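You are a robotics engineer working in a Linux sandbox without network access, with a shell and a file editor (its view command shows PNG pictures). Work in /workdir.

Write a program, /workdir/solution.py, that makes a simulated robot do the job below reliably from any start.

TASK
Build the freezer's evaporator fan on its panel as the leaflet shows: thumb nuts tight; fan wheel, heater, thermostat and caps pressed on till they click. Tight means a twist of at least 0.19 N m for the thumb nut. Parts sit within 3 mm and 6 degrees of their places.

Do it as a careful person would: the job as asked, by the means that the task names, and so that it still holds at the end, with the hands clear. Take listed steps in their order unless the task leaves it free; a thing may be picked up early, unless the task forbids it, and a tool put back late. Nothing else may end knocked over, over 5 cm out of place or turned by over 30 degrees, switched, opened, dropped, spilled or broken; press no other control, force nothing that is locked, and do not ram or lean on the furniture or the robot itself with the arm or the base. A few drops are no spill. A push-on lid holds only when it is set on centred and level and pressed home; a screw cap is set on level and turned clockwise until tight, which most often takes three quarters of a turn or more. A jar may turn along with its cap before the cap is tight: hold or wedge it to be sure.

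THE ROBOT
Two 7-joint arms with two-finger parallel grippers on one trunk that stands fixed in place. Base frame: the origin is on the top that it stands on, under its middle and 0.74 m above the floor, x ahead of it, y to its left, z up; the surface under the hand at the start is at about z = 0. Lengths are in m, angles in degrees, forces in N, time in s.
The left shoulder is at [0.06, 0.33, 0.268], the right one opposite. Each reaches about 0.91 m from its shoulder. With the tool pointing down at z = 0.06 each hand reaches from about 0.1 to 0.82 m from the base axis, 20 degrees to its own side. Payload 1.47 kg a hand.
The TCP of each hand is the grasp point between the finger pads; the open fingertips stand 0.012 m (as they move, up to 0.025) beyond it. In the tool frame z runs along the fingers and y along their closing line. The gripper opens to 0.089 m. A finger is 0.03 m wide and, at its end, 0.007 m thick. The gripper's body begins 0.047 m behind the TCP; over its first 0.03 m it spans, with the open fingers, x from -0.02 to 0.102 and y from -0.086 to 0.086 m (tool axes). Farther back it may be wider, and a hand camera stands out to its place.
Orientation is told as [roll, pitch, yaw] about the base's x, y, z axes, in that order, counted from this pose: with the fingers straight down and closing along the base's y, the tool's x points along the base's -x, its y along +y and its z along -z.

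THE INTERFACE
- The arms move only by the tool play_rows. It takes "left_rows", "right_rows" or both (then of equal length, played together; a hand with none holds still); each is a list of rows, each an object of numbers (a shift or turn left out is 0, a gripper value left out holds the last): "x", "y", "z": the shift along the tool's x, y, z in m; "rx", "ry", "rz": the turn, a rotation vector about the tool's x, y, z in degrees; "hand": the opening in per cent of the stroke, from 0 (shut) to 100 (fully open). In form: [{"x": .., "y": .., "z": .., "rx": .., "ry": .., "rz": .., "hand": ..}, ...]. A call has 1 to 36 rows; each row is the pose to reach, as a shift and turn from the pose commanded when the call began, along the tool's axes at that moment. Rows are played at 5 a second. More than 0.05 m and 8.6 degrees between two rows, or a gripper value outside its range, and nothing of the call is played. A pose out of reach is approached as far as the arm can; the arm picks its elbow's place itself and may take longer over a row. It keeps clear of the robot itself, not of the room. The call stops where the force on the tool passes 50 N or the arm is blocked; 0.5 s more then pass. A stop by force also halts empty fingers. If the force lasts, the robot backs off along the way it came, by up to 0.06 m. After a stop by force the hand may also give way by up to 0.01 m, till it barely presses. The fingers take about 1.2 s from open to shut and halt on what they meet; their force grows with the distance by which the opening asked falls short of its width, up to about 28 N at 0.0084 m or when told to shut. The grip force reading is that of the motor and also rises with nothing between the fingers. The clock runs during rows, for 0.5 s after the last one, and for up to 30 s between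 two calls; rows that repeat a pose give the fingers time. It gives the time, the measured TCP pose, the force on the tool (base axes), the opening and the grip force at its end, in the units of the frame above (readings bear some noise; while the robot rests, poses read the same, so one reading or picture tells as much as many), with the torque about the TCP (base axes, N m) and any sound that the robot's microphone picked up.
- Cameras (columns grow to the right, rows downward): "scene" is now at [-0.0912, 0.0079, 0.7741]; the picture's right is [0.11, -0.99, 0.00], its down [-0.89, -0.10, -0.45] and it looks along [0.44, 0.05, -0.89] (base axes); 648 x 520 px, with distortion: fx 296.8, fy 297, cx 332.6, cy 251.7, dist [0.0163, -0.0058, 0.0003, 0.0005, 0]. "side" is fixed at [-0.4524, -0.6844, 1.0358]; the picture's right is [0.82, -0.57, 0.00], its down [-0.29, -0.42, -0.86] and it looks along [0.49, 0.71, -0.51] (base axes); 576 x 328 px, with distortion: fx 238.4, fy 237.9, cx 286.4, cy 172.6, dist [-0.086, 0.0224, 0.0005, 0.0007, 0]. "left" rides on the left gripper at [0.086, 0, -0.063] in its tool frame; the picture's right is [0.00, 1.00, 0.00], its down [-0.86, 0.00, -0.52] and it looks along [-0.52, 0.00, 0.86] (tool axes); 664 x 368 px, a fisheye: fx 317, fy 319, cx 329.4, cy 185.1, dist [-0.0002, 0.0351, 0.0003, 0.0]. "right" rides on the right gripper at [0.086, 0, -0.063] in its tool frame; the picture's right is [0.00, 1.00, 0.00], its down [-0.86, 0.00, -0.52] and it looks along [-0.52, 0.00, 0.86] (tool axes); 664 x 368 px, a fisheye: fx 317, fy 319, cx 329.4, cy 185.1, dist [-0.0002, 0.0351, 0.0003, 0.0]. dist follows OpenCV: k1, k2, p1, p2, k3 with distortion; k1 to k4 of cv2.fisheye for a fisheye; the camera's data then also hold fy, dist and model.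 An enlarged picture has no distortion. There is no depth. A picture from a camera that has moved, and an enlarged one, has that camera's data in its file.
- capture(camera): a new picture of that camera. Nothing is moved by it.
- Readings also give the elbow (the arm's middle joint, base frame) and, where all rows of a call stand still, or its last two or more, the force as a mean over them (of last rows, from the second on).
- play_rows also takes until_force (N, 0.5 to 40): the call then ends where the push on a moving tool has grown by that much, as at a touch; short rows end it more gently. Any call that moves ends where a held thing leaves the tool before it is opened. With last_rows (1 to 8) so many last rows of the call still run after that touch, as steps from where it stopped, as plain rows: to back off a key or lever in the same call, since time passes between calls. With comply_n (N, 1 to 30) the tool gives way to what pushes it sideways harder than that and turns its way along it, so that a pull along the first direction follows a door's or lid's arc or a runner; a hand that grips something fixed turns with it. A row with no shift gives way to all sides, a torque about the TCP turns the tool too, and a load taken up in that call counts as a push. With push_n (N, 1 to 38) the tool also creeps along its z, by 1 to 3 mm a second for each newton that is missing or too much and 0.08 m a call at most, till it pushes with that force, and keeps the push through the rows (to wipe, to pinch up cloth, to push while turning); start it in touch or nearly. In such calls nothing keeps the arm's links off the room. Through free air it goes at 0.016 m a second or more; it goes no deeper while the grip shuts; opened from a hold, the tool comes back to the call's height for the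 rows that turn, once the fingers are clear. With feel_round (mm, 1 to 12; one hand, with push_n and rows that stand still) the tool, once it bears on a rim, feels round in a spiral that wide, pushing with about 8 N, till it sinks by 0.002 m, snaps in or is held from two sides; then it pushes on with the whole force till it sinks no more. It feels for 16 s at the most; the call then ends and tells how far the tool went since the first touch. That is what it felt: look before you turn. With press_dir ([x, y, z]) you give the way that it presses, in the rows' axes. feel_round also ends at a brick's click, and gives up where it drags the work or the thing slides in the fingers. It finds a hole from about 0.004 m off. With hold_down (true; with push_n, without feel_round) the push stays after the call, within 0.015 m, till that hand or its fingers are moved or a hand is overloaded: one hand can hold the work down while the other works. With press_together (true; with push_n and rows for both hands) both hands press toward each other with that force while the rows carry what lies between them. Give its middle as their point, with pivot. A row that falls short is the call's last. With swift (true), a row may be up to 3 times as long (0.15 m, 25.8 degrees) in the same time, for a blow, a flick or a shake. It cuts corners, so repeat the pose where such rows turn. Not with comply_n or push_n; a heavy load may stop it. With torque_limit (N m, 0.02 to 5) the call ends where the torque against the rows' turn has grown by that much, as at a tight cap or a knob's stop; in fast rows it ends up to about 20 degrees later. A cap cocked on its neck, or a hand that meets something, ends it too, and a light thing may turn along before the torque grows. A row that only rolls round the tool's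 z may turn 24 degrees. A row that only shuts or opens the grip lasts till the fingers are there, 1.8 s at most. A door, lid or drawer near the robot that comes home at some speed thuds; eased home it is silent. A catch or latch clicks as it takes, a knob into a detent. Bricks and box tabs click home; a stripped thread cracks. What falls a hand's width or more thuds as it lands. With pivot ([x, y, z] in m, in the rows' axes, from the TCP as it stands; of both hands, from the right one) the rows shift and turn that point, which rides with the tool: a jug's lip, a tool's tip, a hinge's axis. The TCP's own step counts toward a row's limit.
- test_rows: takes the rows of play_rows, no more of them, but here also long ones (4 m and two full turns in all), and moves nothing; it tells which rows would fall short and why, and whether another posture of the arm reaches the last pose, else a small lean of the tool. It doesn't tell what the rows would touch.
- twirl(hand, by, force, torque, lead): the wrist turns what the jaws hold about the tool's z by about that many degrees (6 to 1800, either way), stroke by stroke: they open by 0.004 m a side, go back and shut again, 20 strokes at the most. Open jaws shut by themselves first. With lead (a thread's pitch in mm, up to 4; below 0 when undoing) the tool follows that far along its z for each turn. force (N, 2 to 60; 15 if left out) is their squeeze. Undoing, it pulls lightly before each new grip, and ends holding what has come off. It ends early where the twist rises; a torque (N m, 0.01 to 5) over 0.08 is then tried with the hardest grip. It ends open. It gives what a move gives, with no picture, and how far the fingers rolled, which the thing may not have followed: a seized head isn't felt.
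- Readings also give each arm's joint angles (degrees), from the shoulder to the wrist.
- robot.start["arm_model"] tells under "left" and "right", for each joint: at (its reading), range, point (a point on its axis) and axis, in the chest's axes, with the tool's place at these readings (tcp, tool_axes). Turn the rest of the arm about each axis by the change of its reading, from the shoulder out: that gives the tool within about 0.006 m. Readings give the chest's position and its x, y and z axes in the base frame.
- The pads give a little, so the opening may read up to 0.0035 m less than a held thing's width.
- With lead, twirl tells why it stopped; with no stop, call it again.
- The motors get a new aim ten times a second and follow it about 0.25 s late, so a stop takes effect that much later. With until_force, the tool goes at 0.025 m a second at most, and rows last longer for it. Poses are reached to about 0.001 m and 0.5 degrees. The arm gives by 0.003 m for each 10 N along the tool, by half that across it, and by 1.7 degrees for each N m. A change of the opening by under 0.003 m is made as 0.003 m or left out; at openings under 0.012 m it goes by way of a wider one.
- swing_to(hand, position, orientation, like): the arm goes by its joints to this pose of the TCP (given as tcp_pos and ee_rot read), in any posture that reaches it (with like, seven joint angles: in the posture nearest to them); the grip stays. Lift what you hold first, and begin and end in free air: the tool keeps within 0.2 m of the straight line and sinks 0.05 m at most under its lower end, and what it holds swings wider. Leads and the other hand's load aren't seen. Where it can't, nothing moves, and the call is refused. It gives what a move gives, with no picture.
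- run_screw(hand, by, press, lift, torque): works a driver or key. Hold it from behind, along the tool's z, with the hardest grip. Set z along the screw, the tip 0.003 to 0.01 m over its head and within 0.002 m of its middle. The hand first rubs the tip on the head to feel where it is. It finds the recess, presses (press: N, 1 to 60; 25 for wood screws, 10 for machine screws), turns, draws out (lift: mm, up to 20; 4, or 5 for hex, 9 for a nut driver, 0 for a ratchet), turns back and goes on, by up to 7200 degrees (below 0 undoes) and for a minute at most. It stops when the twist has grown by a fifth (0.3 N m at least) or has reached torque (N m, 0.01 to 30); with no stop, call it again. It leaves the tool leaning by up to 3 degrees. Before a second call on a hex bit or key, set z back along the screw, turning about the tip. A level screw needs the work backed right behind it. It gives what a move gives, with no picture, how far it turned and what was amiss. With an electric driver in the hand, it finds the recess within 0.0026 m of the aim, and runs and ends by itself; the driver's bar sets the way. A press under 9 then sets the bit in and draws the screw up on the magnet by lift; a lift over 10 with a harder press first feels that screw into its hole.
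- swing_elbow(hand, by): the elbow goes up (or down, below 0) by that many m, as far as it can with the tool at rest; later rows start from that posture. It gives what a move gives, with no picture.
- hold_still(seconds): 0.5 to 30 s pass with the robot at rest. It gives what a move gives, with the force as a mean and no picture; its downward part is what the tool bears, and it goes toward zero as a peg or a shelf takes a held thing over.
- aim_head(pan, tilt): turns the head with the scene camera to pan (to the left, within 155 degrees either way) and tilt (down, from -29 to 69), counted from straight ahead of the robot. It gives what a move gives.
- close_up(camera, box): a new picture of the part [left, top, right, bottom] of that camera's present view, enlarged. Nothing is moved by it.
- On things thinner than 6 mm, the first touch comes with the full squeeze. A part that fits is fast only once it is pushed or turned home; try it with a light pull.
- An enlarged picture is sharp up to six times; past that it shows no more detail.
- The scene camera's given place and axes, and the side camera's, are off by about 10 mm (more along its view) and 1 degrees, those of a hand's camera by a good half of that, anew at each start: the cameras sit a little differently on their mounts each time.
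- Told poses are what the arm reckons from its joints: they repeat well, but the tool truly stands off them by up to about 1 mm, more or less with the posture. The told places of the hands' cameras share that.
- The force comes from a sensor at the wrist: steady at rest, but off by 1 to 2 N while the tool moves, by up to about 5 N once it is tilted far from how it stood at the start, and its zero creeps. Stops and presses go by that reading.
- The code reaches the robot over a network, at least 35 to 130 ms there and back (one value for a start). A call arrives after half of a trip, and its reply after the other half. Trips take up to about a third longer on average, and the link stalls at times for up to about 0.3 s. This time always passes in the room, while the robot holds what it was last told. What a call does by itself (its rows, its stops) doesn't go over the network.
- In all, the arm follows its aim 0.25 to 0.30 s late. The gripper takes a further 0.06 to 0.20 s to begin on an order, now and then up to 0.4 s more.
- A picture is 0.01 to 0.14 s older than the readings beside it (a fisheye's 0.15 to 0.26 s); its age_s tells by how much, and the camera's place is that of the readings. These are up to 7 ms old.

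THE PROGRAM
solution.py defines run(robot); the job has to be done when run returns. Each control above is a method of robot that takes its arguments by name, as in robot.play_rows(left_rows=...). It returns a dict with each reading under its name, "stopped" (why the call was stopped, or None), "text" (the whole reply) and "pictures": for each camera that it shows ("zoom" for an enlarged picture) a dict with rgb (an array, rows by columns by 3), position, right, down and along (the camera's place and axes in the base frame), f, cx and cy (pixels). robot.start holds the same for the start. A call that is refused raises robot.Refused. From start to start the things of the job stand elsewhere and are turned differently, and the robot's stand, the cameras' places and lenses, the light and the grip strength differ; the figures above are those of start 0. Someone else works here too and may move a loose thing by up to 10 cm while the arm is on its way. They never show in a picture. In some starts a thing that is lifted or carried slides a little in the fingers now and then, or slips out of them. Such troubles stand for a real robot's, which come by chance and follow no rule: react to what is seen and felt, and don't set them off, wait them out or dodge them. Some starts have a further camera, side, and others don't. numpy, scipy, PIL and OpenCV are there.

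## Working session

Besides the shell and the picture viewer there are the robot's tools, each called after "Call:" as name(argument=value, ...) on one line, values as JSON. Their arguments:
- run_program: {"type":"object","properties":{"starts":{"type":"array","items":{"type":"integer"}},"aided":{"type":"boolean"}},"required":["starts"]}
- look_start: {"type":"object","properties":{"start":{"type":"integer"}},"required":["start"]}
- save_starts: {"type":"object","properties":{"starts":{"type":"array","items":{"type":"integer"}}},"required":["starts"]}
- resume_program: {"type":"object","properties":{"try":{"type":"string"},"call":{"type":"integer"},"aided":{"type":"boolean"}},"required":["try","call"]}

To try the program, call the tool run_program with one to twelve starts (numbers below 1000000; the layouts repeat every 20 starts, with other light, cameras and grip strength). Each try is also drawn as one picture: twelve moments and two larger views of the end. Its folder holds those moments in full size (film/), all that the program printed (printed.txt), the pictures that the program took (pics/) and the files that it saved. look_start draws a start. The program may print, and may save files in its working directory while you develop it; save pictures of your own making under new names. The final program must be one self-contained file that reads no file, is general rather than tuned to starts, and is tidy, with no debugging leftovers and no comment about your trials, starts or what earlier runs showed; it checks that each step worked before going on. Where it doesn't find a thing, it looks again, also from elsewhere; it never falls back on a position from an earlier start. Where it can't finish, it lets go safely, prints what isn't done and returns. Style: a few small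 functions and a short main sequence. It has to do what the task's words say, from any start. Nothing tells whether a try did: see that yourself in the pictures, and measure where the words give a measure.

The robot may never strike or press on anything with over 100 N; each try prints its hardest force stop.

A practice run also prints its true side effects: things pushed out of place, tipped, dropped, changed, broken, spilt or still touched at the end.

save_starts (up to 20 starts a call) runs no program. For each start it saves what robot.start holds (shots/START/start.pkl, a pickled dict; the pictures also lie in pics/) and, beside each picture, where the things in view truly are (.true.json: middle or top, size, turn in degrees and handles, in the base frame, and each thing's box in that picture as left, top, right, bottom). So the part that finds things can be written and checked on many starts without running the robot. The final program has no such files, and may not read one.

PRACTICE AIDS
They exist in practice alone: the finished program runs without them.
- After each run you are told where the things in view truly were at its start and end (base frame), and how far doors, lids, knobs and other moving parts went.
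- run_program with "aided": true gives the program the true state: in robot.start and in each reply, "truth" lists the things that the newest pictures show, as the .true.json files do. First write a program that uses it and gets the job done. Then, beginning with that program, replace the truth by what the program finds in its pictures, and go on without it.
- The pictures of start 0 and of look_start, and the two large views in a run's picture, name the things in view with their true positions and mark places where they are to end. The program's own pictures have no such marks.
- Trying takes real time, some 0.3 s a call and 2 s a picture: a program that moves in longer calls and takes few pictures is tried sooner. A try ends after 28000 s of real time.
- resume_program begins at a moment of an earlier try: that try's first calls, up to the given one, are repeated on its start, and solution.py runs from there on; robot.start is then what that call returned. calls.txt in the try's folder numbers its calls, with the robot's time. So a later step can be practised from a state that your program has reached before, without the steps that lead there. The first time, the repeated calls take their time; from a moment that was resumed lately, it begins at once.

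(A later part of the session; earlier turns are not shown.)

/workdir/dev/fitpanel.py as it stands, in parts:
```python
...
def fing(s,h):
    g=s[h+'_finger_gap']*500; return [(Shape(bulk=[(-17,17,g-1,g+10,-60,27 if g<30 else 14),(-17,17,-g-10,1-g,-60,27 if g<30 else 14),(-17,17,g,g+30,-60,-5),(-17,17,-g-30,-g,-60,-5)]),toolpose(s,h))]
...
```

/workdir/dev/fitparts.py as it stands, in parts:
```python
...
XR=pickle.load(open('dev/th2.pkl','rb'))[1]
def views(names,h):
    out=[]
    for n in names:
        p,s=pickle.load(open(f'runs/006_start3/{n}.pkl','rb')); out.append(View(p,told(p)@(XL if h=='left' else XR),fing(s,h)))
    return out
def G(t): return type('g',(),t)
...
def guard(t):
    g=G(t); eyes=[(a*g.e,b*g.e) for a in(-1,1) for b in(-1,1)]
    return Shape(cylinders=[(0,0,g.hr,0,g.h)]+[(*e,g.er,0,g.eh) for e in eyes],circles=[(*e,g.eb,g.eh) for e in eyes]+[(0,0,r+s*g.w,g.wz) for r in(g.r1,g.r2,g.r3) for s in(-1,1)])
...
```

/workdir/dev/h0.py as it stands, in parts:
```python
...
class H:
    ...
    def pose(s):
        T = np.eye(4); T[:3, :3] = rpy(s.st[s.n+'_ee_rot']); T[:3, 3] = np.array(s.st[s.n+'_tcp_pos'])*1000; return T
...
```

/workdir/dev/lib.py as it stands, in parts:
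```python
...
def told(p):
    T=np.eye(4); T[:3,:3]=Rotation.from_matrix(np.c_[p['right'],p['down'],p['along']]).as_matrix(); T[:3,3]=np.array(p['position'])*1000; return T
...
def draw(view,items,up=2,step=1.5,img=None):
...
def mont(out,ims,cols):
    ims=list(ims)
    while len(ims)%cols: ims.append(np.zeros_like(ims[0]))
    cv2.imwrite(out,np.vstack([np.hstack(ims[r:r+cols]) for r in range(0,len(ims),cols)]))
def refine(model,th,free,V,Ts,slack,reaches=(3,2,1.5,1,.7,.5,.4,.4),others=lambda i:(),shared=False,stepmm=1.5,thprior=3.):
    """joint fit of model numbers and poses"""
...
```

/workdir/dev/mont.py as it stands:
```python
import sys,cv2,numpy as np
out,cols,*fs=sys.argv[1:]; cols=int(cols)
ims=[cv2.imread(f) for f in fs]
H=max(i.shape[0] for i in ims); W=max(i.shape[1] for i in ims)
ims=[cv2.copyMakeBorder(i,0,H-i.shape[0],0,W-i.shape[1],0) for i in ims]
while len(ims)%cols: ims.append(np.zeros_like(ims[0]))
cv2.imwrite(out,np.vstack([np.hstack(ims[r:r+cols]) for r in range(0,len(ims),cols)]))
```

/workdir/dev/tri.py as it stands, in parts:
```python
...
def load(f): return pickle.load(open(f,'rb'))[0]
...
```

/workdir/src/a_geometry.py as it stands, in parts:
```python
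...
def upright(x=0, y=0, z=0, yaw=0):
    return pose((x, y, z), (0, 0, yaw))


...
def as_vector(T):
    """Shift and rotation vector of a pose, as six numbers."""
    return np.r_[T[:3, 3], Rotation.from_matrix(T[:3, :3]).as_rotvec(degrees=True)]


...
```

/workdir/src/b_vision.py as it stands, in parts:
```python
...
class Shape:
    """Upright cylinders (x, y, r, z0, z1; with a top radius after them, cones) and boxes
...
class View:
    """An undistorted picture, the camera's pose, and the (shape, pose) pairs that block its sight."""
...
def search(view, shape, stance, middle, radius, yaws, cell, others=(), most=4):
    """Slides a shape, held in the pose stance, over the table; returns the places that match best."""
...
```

View /workdir/viz/a.png

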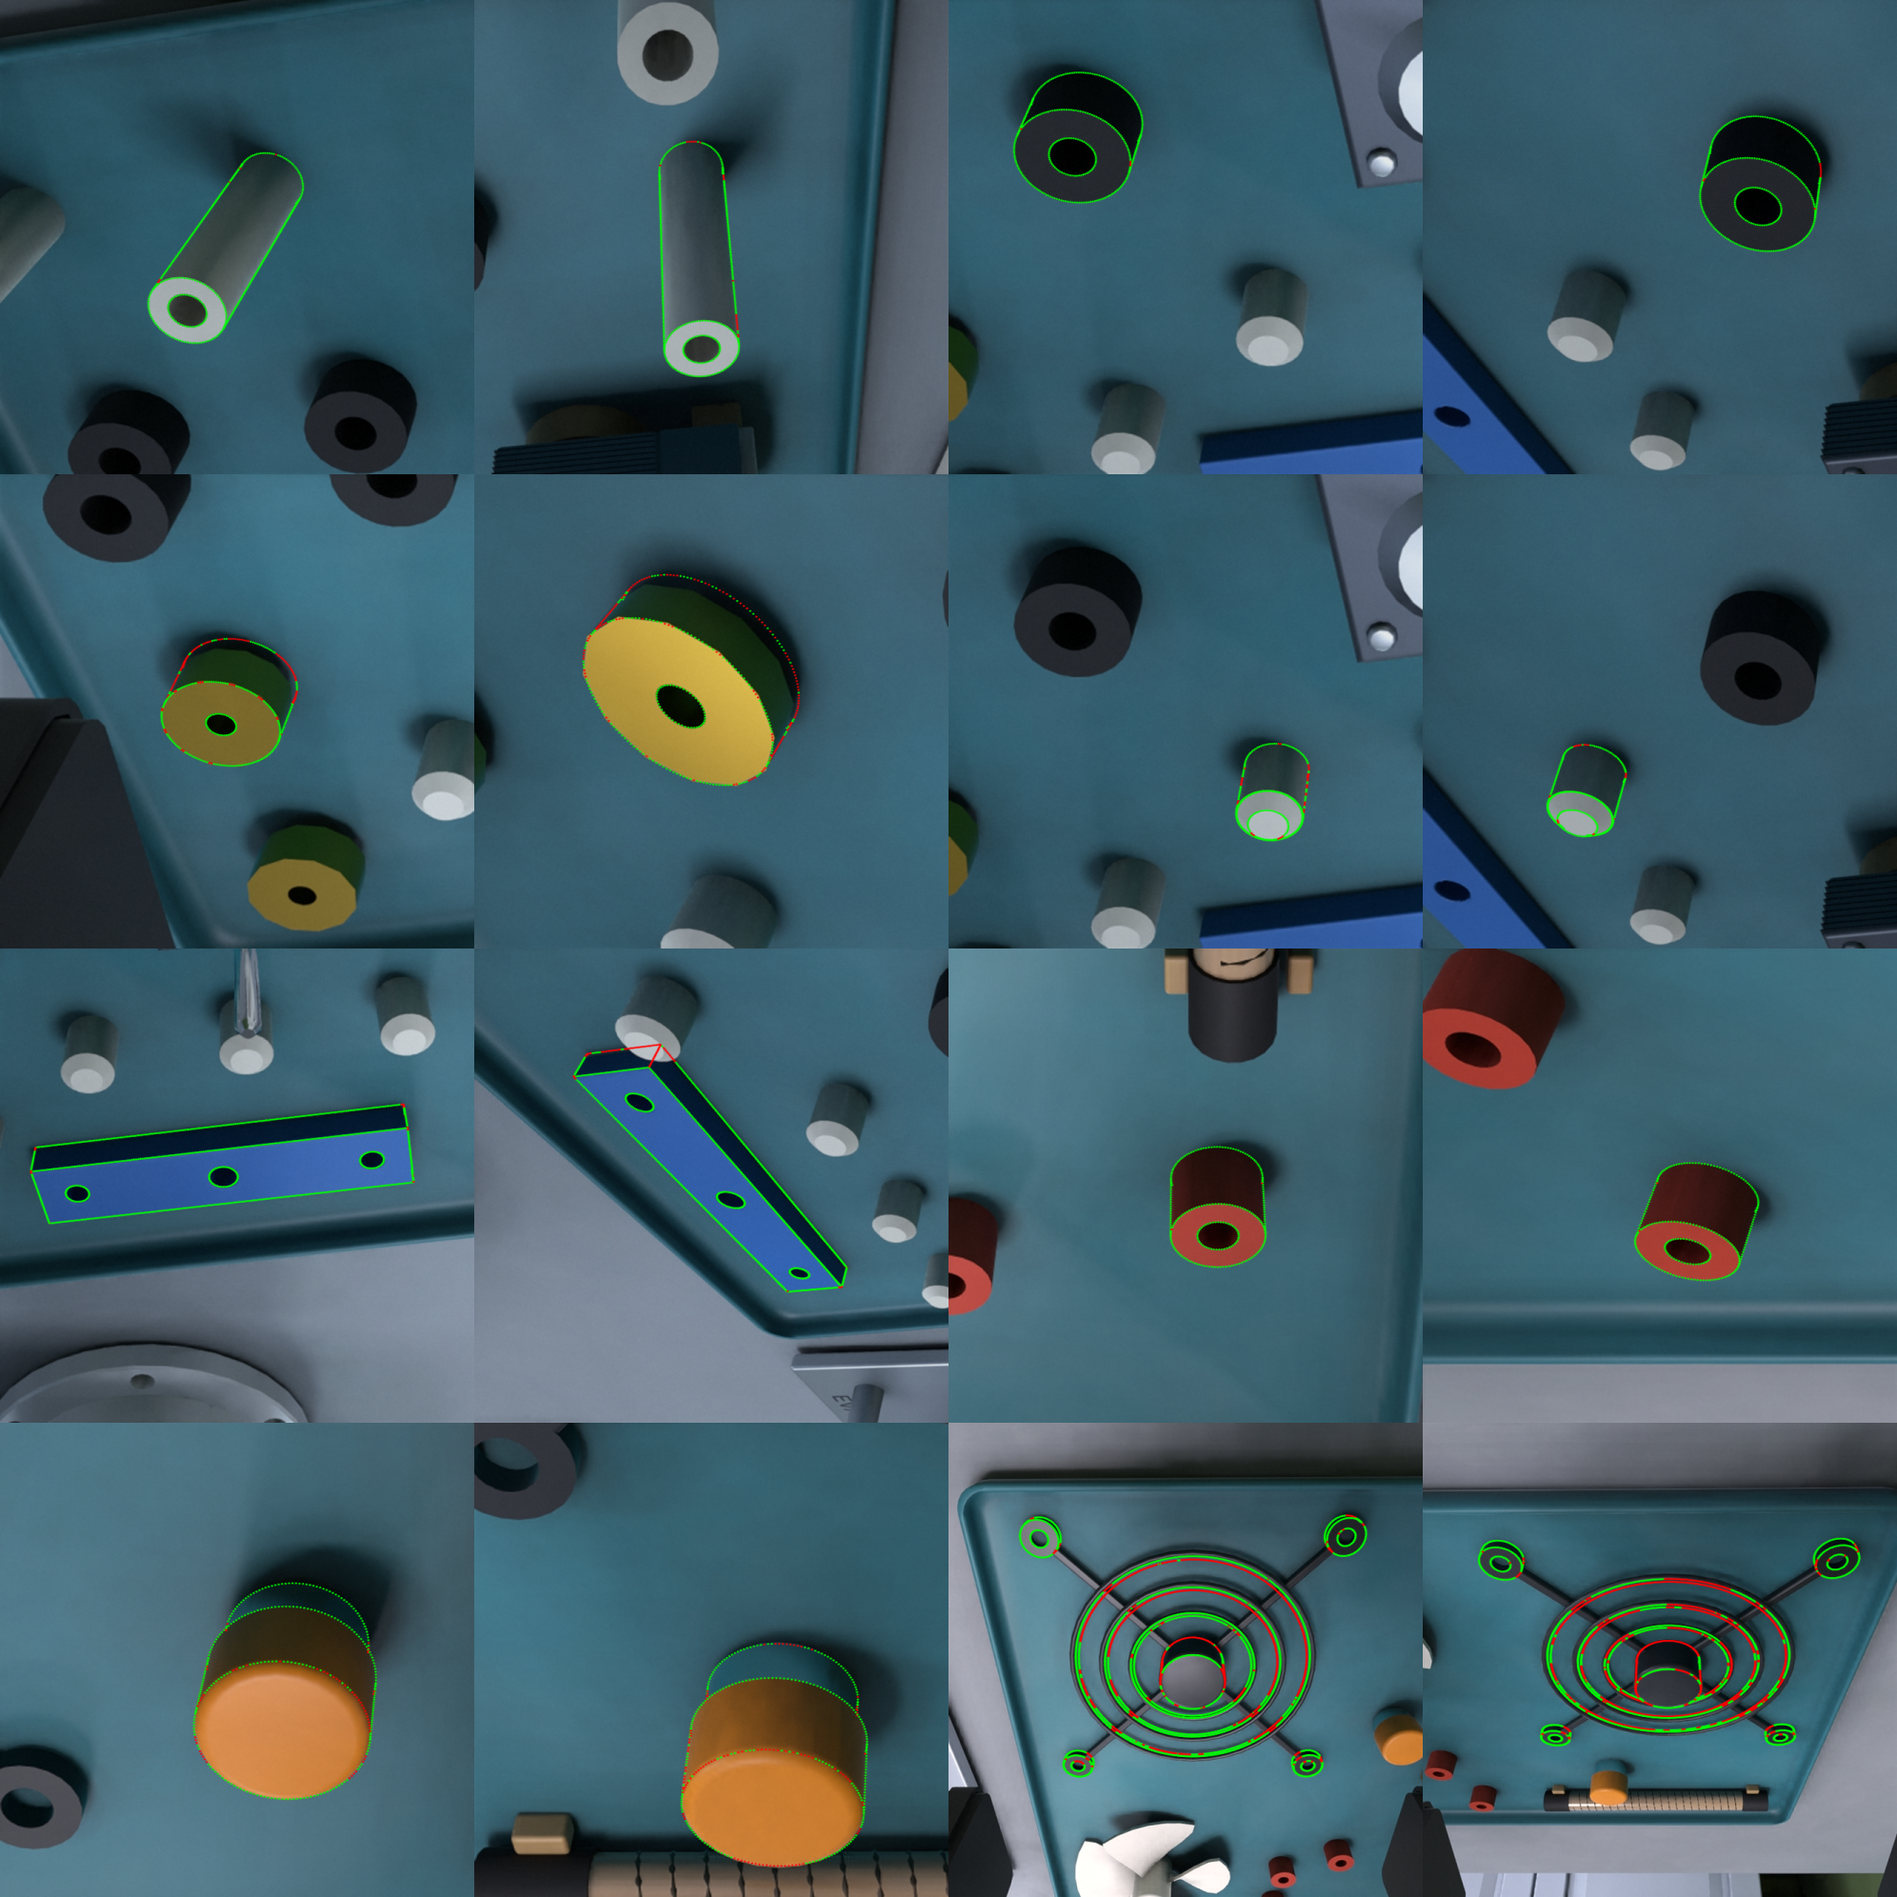

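```bash
cd /workdir/runs/006_start3; python3 ../../dev/mont.py ../../viz/a.png 3 wheel0.png wheel1.png wheel2.png guard2.png heat2.png ../004_start3/r1_z0.png
```

```text
(no output)
```

View /workdir/viz/a.png

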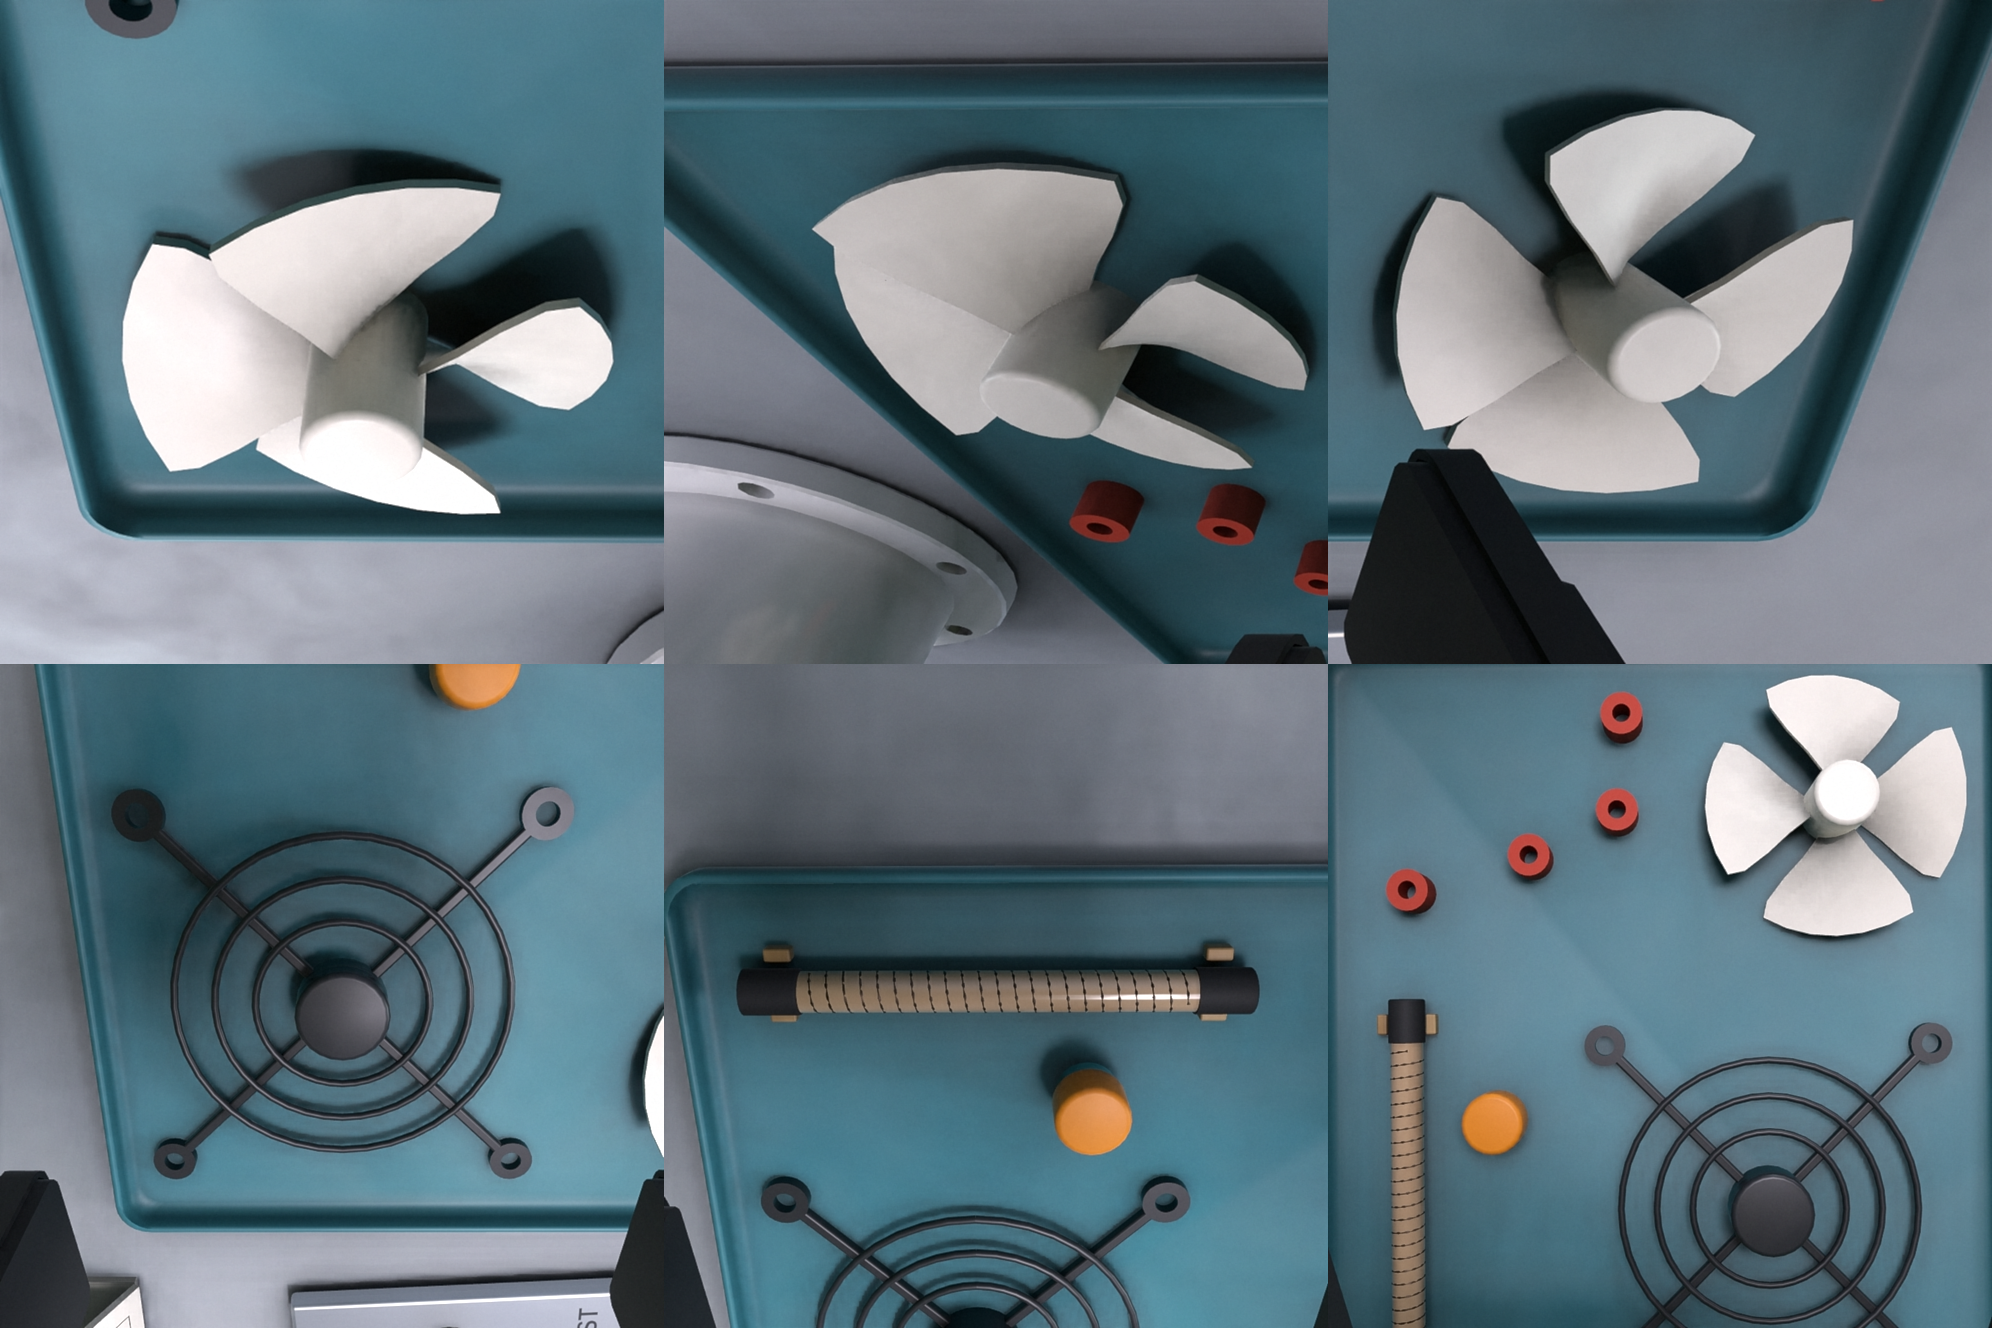

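```bash
cd /workdir; cat > dev/fitparts2.py <<'E'
exec(open('/workdir/dev/fitparts.py').read().split("if __name__=='__main__':\n    job")[0])
def v4(names):
    out=[]
    for n in names:
        p,s=pickle.load(open(f'runs/004_start3/{n}.pkl','rb')); out.append(View(p,told(p)@XR,fing(s,'right')))
    return out
def wheel(t):
    g=G(t); lines=[]
    rim=[(g.hr,-g.a0,g.zm-g.d0),(g.r1,-g.a1,g.zm-g.d1),(g.r2,-g.a2,g.zm-g.d2)]+[(g.R,g.a3*k,g.zm+g.d3*k) for k in np.linspace(-1,1,7)]+[(g.r2,g.a2,g.zm+g.d2),(g.r1,g.a1,g.zm+g.d1),(g.hr,g.a0,g.zm+g.d0)]
    for k in range(4):
        p=[(r*np.cos(np.radians(a+90*k)),r*np.sin(np.radians(a+90*k)),z) for r,a,z in rim]; lines+=list(zip(p,p[1:]))
    return Shape(cylinders=[(0,0,g.hr,0,g.h)],lines=lines)
t=dict(hr=11,h=29.5,a0=33,d0=8,r1=28,a1=35,d1=8,r2=45,a2=37,d2=8,R=50,a3=27,d3=6,zm=11)
V=views([f'wheel{k}' for k in range(3)],'right')+v4(['r1_z0','r0_z0','r2_z0'])
Ts=[upright(220,-214,4)]*len(V)
t,Ts=refine(wheel,t,list(t),V,Ts,[1,1,.2,.05,.05,1],reaches=(4,4,3,3,3,2,2,2,1.5,1.5,1,1,.7,.5,.4,.3,.3),stepmm=.7)
print(np.array([as_vector(T) for T in Ts]))
ims+=[draw(v,[(wheel(t),T)],1,step=.7) for v,T in list(zip(V,Ts))[:4]]
t=dict(e=64,hr=15,h=16,er=8,eh=4,eb=3.7,r1=28.5,r2=42,r3=56,w=1.4,wz=5)
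V=views([f'guard{k}' for k in range(3)],'right')+v4(['r1_z0','r0_z0']); Ts=[upright(376,-240,4)]*len(V)
t,Ts=refine(guard,t,[k for k in t if k not in('e','w')],V,Ts,[1,1,1,.2,.2,1],reaches=(2,2,1.5,1.5,1,1,.7,.5,.4,.3,.3),stepmm=.7)
t,Ts=refine(guard,t,[k for k in t if k not in('e',)],V,Ts,[1,1,1,.2,.2,1],reaches=(.5,.4,.3,.3),stepmm=.7)
ims+=[draw(v,[(guard(t),T)],1,step=.7) for v,T in list(zip(V,Ts))[:2]]
def heater(t): g=G(t); return Shape(cylinders=[(0,0,g.r,-g.a,g.a),(0,0,g.R,g.a,g.l),(0,0,g.R,-g.l,-g.a)])
t=dict(r=6,R=7,a=58,l=74)
V=views([f'heat{k}' for k in range(3)],'right')+v4(['r0_z0'])
Ts=[]
for v in V:
    c=search(v,heater(t),pose((0,0,11),(0,90,0)),(360,-375),20,(-1,0,1),1.); print(c[0][:3,3]); Ts.append(c[0])
t,Ts=refine(heater,t,list(t),V,Ts,[2,2,.3,.1,.1,1],reaches=(3,3,2,2,1.5,1.5,1,1,.7,.5,.4,.3,.3),stepmm=.7)
print(np.array([as_vector(T) for T in Ts]))
ims+=[draw(v,[(heater(t),T)],1,step=.7) for v,T in list(zip(V,Ts))[:3]]
mont('viz/a.png',ims,3)
E
python3 dev/fitparts2.py | tail -28
```

```text
[  0.93  -0.33   2.53  -0.55   0.46   0.2  354.32 295.36 -81.81]
[[ 0.15 -0.38 -0.85  0.23  0.48 -0.06]
 [-0.19  0.03 -0.9   0.12  0.35  0.06]
 [ 0.7   0.43  0.83  0.12  0.13 -0.09]
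 [-0.49  0.18  0.53  0.3   0.06  0.09]
 [-0.17 -0.25 -0.24  0.1   0.13  0.  ]]
hr=11.74(0.02), h=28.97(0.08), a0=25.69(0.18), d0=6.89(0.05), r1=35.28(0.78), a1=35.64(0.09), d1=6.97(0.04), r2=43.80(0.14), a2=35.87(0.05), d2=6.96(0.04), R=49.90(0.03), a3=32.81(0.06), d3=7.01(0.03), zm=10.01(0.09)
hits [0.77 0.79 0.79 0.93 0.88 0.89]
[[ 220.34 -214.06    3.37   -0.07   -0.07    0.03]
 [ 220.26 -213.82    3.63   -0.01   -0.05    0.08]
 [ 219.52 -214.36    3.81   -0.09    0.01    0.03]
 [ 219.97 -212.8     4.35    0.03   -0.01   -0.04]
 [ 220.5  -213.64    4.16    0.01   -0.02   -0.18]
 [ 219.42 -213.88    4.24   -0.01   -0.03    0.  ]]
hr=15.16(0.02), h=16.37(0.10), er=8.00(0.02), eh=3.86(0.08), eb=3.63(0.03), r1=29.32(0.02), r2=43.30(0.02), r3=57.23(0.02), wz=4.50(0.07)
hits [0.51 0.61 0.67 0.74 0.7 ]
hr=15.17(0.02), h=16.38(0.10), er=8.00(0.02), eh=3.90(0.08), eb=3.67(0.03), r1=29.42(0.02), r2=43.41(0.02), r3=57.35(0.02), w=1.20(0.01), wz=4.47(0.07)
hits [0.7  0.67 0.71 0.78 0.69]
[ 369. -381.   11.]
[ 368. -381.   11.]
[ 367. -381.   11.]Traceback (most recent call last):
  File "/workdir/dev/fitparts2.py", line 29, in <module>
    c=search(v,heater(t),pose((0,0,11),(0,90,0)),(360,-375),20,(-1,0,1),1.); print(c[0][:3,3]); Ts.append(c[0])
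                                                                                   ~^^^
IndexError: list index out of range
```

View /workdir/viz/a.png

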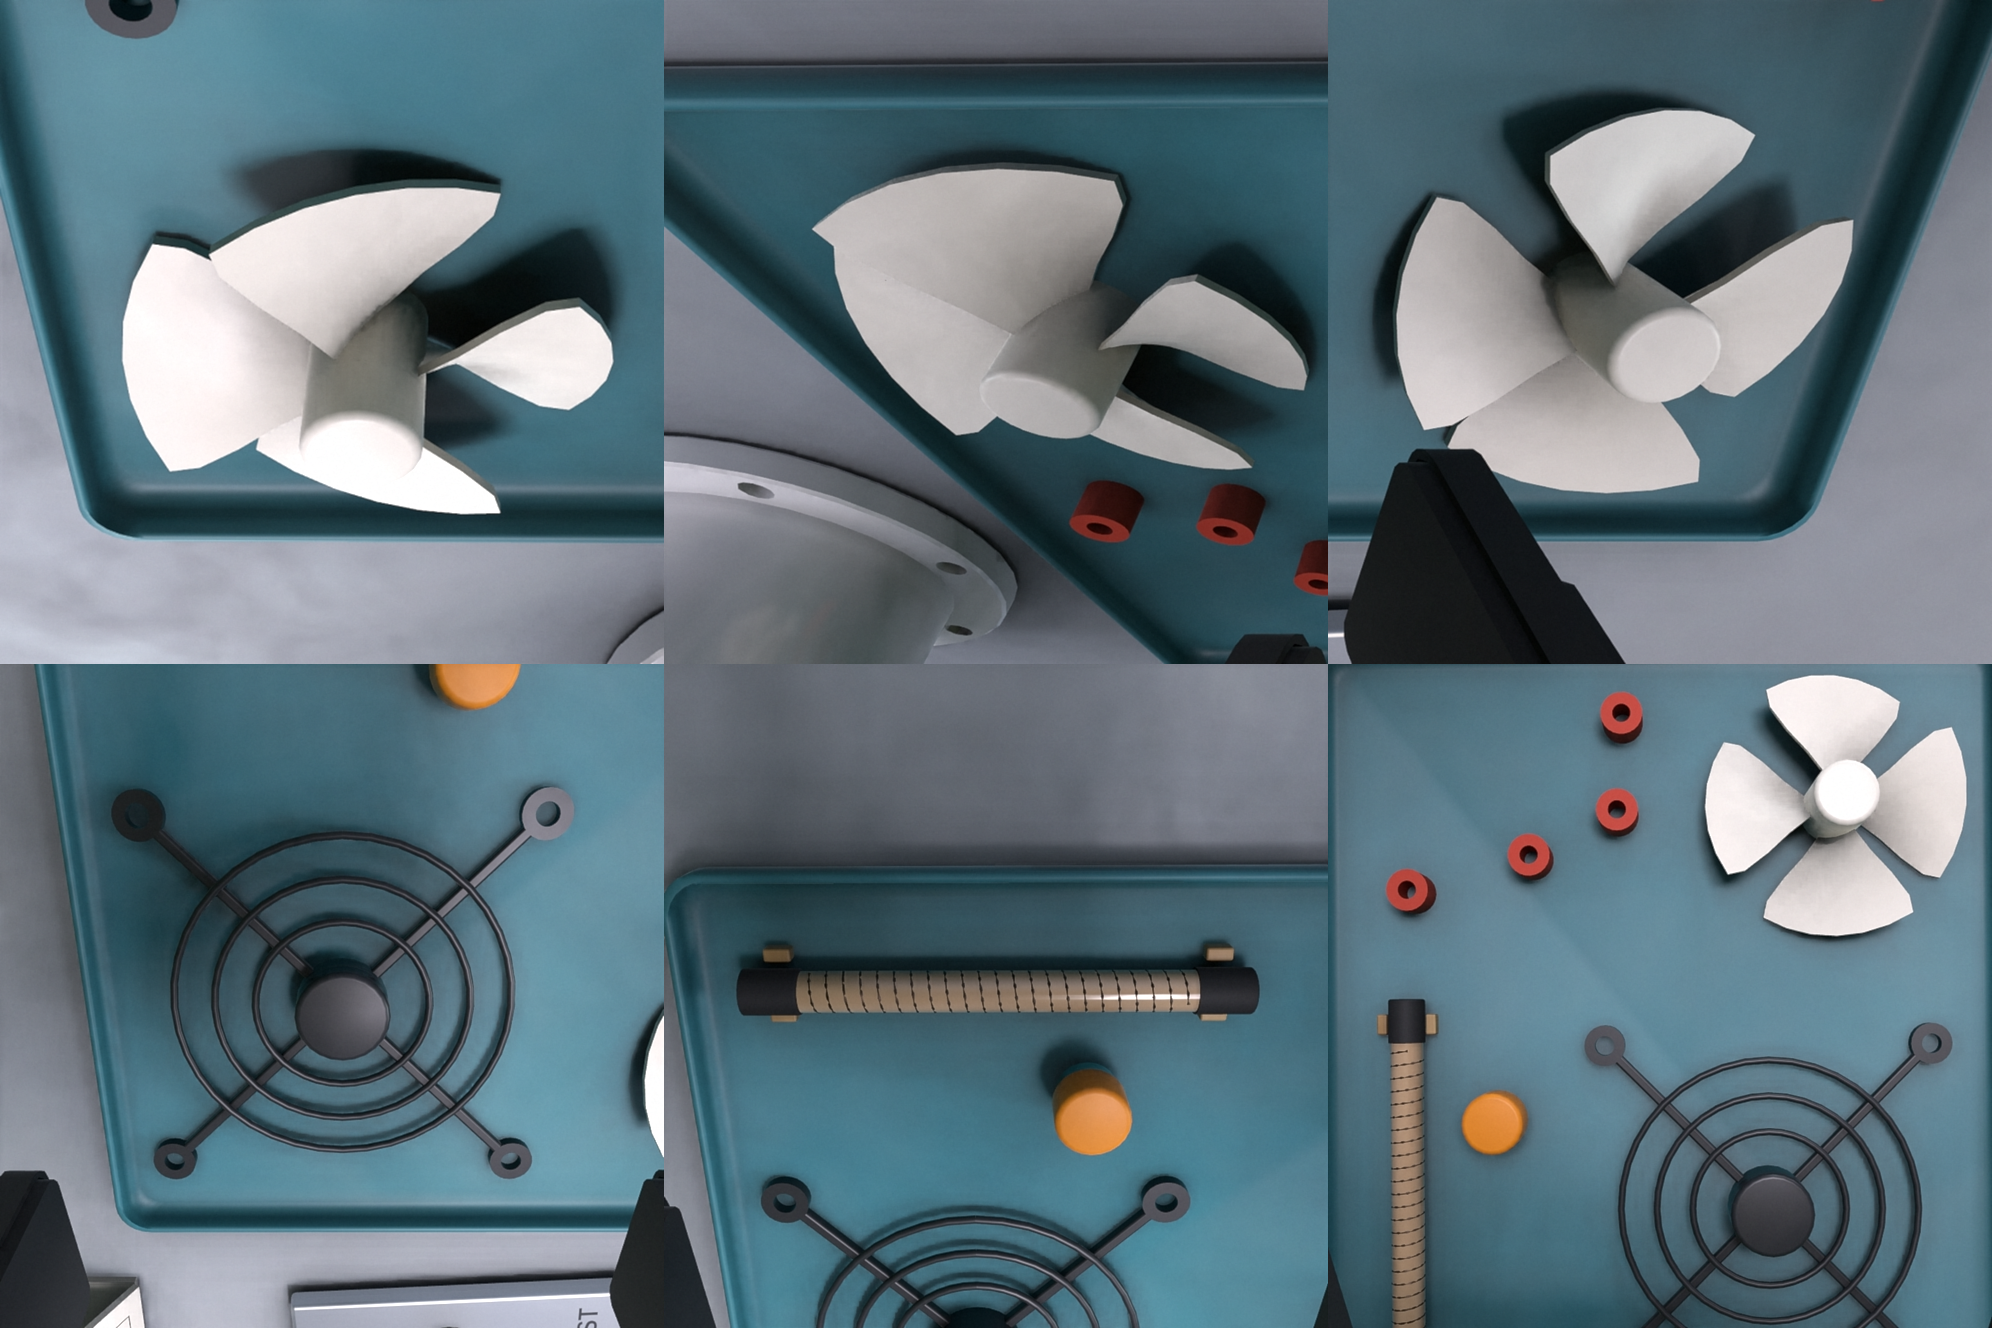

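```bash
cd /workdir; sed -i "s/+v4(\['r0_z0'\])$//" dev/fitparts2.py; python3 dev/fitparts2.py | tail -6; python3 -c "
import cv2
i=cv2.imread('viz/a.png'); cv2.imwrite('viz/a.png',cv2.resize(i,None,fx=.7,fy=.7,interpolation=cv2.INTER_AREA))"
```

```text
[ 367. -381.   11.]
r=6.11(0.02), R=6.84(0.03), a=57.55(0.07), l=74.33(0.08)
hits [0.83 0.82 0.9 ]
[[ 368.2  -380.62   10.63    0.01   89.99   -0.01]
 [ 367.66 -380.17   11.13   -0.11   89.95    0.11]
 [ 366.99 -381.54   11.24   -0.     89.97    0.  ]]
```

View /workdir/viz/a.png

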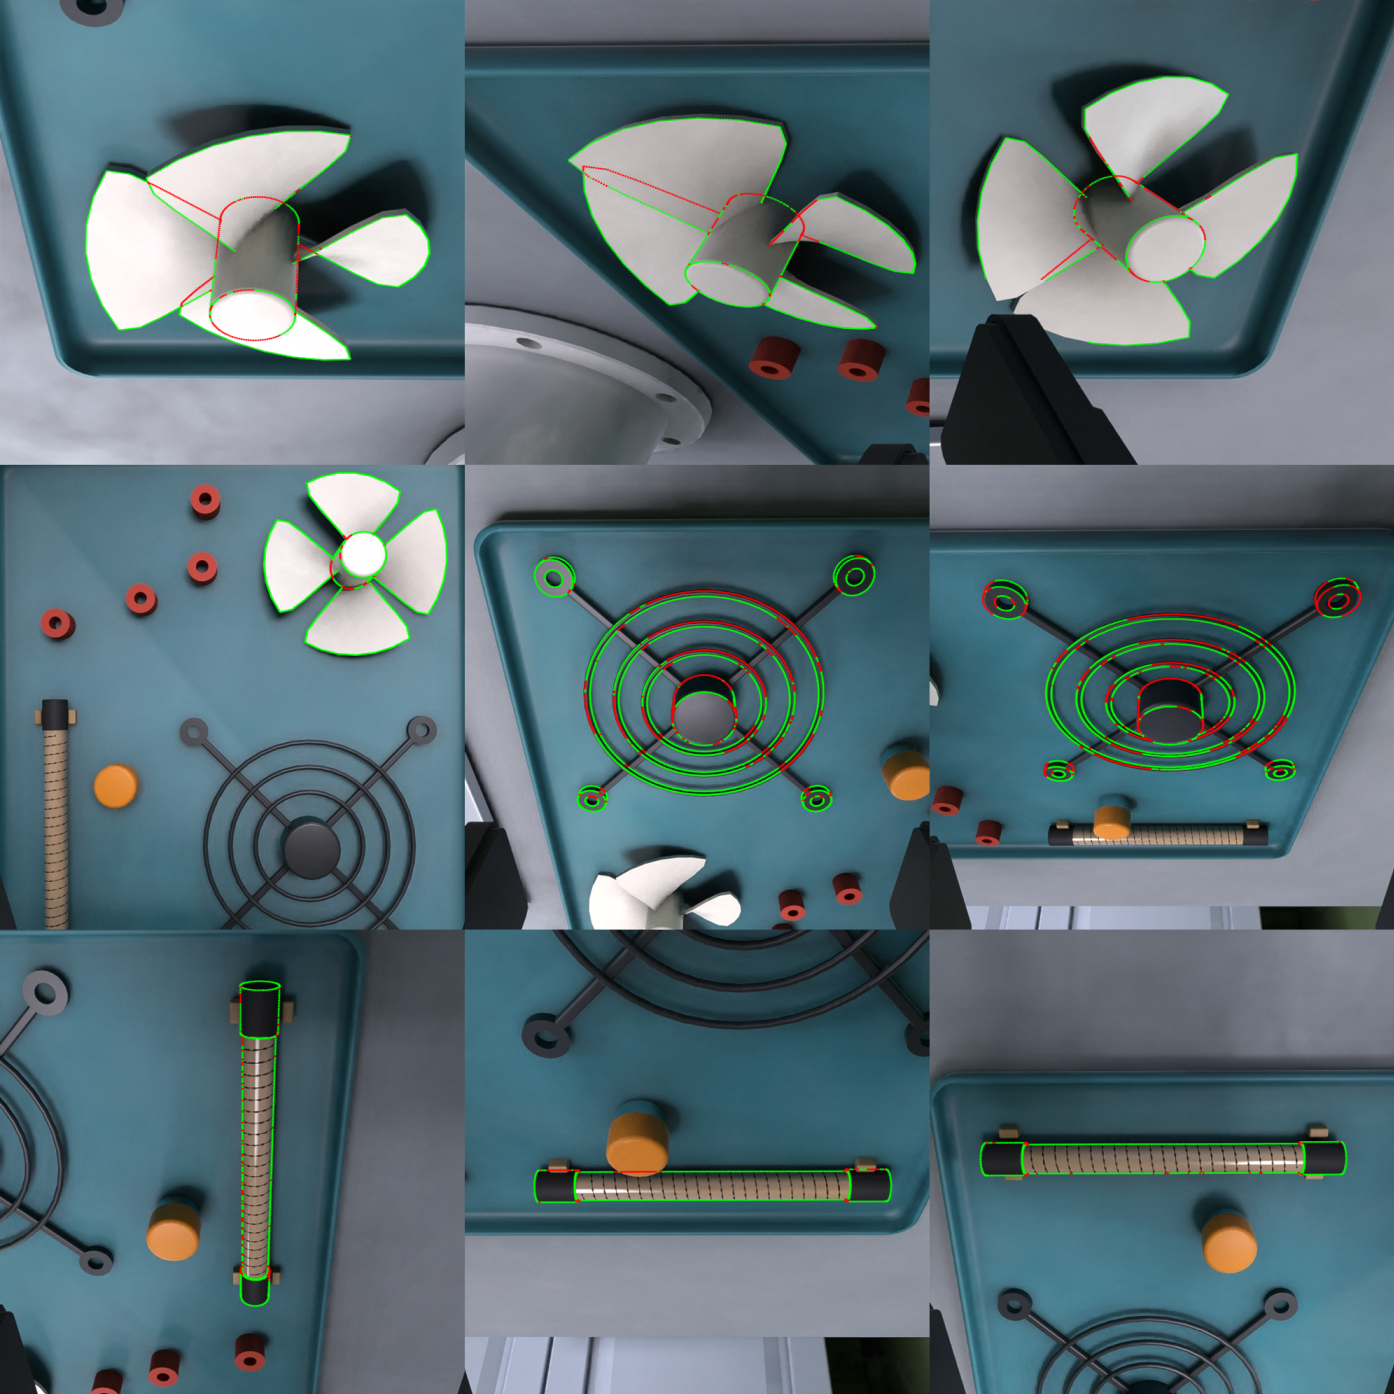

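```bash
cd /workdir; python3 dev/fitpanel.py | tail -11; head -30 runs/006_start3/printed.txt; python3 - <<'E'
import pickle
p,s=pickle.load(open('runs/006_start3/m3.pkl','rb'))
print({k:v for k,v in p.items() if k!='rgb'}); print(s)
E
```

```text
0 vision-aim [0.14 0.94 0.72] cam-aim [-0.38  0.89  0.58] tcp-aim [-0.04 -0.1   0.2 ] [0.23 0.04 0.03] 0.8
1 vision-aim [0.23 0.92 0.75] cam-aim [-0.35  0.88  0.59] tcp-aim [ 0.26 -0.2   0.3 ] [0.24 0.02 0.03] 0.81
2 vision-aim [-0.27  0.92  0.75] cam-aim [-0.85  0.88  0.59] tcp-aim [-0.24 -0.2   0.3 ] [0.24 0.02 0.03] 0.81
3 vision-aim [-0.27  0.92  0.77] cam-aim [-0.66  0.79  0.67] tcp-aim [-0.14  0.2   0.4 ] [0.21 0.03 0.03] 0.81
4 vision-aim [-0.26  0.95  0.65] cam-aim [-1.08  0.89  0.58] tcp-aim [-0.04 -0.2   0.3 ] [0.21 0.04 0.01] 0.8
5 vision-aim [ 0.    0.39 -0.2 ] cam-aim [-0.65  0.3  -0.13] tcp-aim [-0.04 -0.3  -0.6 ] [0.24 0.05 0.03] 0.81
6 vision-aim [0.11 0.71 0.54] cam-aim [-0.63  0.68  0.39] tcp-aim [-0.04 -0.2   0.4 ] [0.25 0.03 0.02] 0.82
7 vision-aim [-0.49  1.09 -0.04] cam-aim [-1.13  0.88 -0.  ] tcp-aim [-0.64  0.2  -0.5 ] [0.25 0.03 0.03] 0.82
8 vision-aim [-0.42  1.05  0.08] cam-aim [-1.03  0.88  0.1 ] tcp-aim [-0.54  0.1  -0.2 ] [0.25 0.02 0.03] 0.83
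9 vision-aim [0.15 0.52 0.27] cam-aim [-0.45  0.61  0.05] tcp-aim [ 0.36 -0.1   0.  ] [0.23 0.02 0.04] 0.79
10 vision-aim [-0.04  0.76  0.26] cam-aim [-0.53  0.78  0.19] tcp-aim [-0.04 -0.1  -0.1 ] [0.23 0.02 0.04] 0.79
swing [330. 360. 300.] [  0.   0. 180.] [ -6. -41.   0. 140.   0.  81.  -6.] [-6.0, -41.3, -0.3, 140.1, -0.1, 81.4, -6.1] None
swing [290.64  85.9  200.  ] [  0.   0. -90.] [ 61.   3.   0. 118.  -0.  59. -29.] [45.7, 2.8, 15.5, 118.5, -0.8, 58.8, -28.3] None
(0, 0, 0) [ 0.1  0.  -0. ] [ 0.26 -0.2   0.3 ] [0.4, -0.1, 0.0]
(0.5, 0, 0) [ 0.1  0.  -0. ] [-0.24 -0.2   0.3 ] [0.2, -0.1, -0.1]
(1.5, 0, 0) [ 0.1  0.  -0. ] [-0.14  0.2   0.4 ] [0.2, -0.1, -0.2]
(1.5, -1, 0) [ 0.1  0.  -0. ] [-0.04 -0.2   0.3 ] [0.1, -0.1, 0.1]
(0, 0, -20) [0.1 0.  0.1] [-0.04 -0.3  -0.6 ] [0.1, 0.0, 0.2]
(0, 0, 30) [ 0.1  0.  -0. ] [-0.04 -0.2   0.4 ] [-0.1, 0.1, -0.3]
(0, 0, -20) [0.1 0.  0.1] [-0.64  0.2  -0.5 ] [0.1, -0.1, 0.1]
(0, 0, -20) [ 0.1  0.  -0. ] [-0.54  0.1  -0.2 ] [0.1, -0.1, 0.1]
(20, 20, 0) [ 0.1  0.  -0. ] [ 0.36 -0.1   0.  ] [0.0, -0.1, -0.1]
(0, 0, 0) [ 0.1  0.  -0. ] [-0.04 -0.1  -0.1 ] [-0.1, 0.1, -0.3]
{'position': array([0.2915, 0.1726, 0.2648]), 'right': array([ 1.e+00,  3.e-04, -7.e-04]), 'down': array([ 7.000e-04, -8.570e-01,  5.154e-01]), 'along': array([-4.000e-04, -5.154e-01, -8.570e-01]), 'f': 540.1, 'cx': 337.9, 'cy': 398.1, 'age_s': 0.216}
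{'stopped': None, 'text': "time: 11.2\nleft_tcp_pos: [0.3299, 0.3601, 0.3]\nleft_ee_rot: [0.1, -0.2, 180.0]\nleft_contact_force: [0.2, 0.0, -0.2]\nleft_torque: [0.0, 0.02, 0.0]\nleft_finger_gap: 0.0888\nleft_grip_force: 0.0\nleft_joint angles: [-5.9, -41.3, -0.4, 140.1, -0.2, 81.4, -6.2]\nleft_elbow: [-0.093, 0.315, 0.5231]\nright_tcp_pos: [0.292, 0.0861, 0.2004]\nright_ee_rot: [0.0, 0.1, -90.0]\nright_contact_force: [0.2, -0.1, -0.2]\nright_torque: [0.02, 0.03, -0.01]\nright_finger_gap: 0.0888\nright_grip_force: 0.1\nright_joint angles: [45.6, 2.9, 15.4, 118.4, -0.8, 58.8, -28.5]\nright_elbow: [0.096, -0.2731, 0.558]\nright joints allow a turn about the tool's z of: [200.0, -140.0]\nchest position: [-0.0, -0.0, 0.2681]\nchest axes: [[1.0, 0.0, 0.0], [0.0, 1.0, 0.0], [0.0, 0.0, 1.0]]\nhead pan, tilt: [0.4, 61.2]", 'time': 11.2, 'left_tcp_pos': [0.3299, 0.3601, 0.3], 'left_ee_rot': [0.1, -0.2, 180.0], 'left_contact_force': [0.2, 0.0, -0.2], 'left_torque': [0.0, 0.02, 0.0], 'left_finger_gap': 0.0888, 'left_grip_force': 0.0, 'left_joint angles': [-5.9, -41.3, -0.4, 140.1, -0.2, 81.4, -6.2], 'left_elbow': [-0.093, 0.315, 0.5231], 'right_tcp_pos': [0.292, 0.0861, 0.2004], 'right_ee_rot': [0.0, 0.1, -90.0], 'right_contact_force': [0.2, -0.1, -0.2], 'right_torque': [0.02, 0.03, -0.01], 'right_finger_gap': 0.0888, 'right_grip_force': 0.1, 'right_joint angles': [45.6, 2.9, 15.4, 118.4, -0.8, 58.8, -28.5], 'right_elbow': [0.096, -0.2731, 0.558], "right joints allow a turn about the tool's z of": [200.0, -140.0], 'chest position': [-0.0, -0.0, 0.2681], 'chest axes': [[1.0, 0.0, 0.0], [0.0, 1.0, 0.0], [0.0, 0.0, 1.0]], 'head pan, tilt': [0.4, 61.2], 'aim': array([[-2.22044605e-16,  1.00000000e+00,  0.00000000e+00,
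         2.92142330e+02],
       [ 1.00000000e+00,  2.22044605e-16,  0.00000000e+00,
         8.58974139e+01],
       [ 0.00000000e+00,  0.00000000e+00, -1.00000000e+00,
         2.00000000e+02],
       [ 0.00000000e+00,  0.00000000e+00,  0.00000000e+00,
         1.00000000e+00]])}
```

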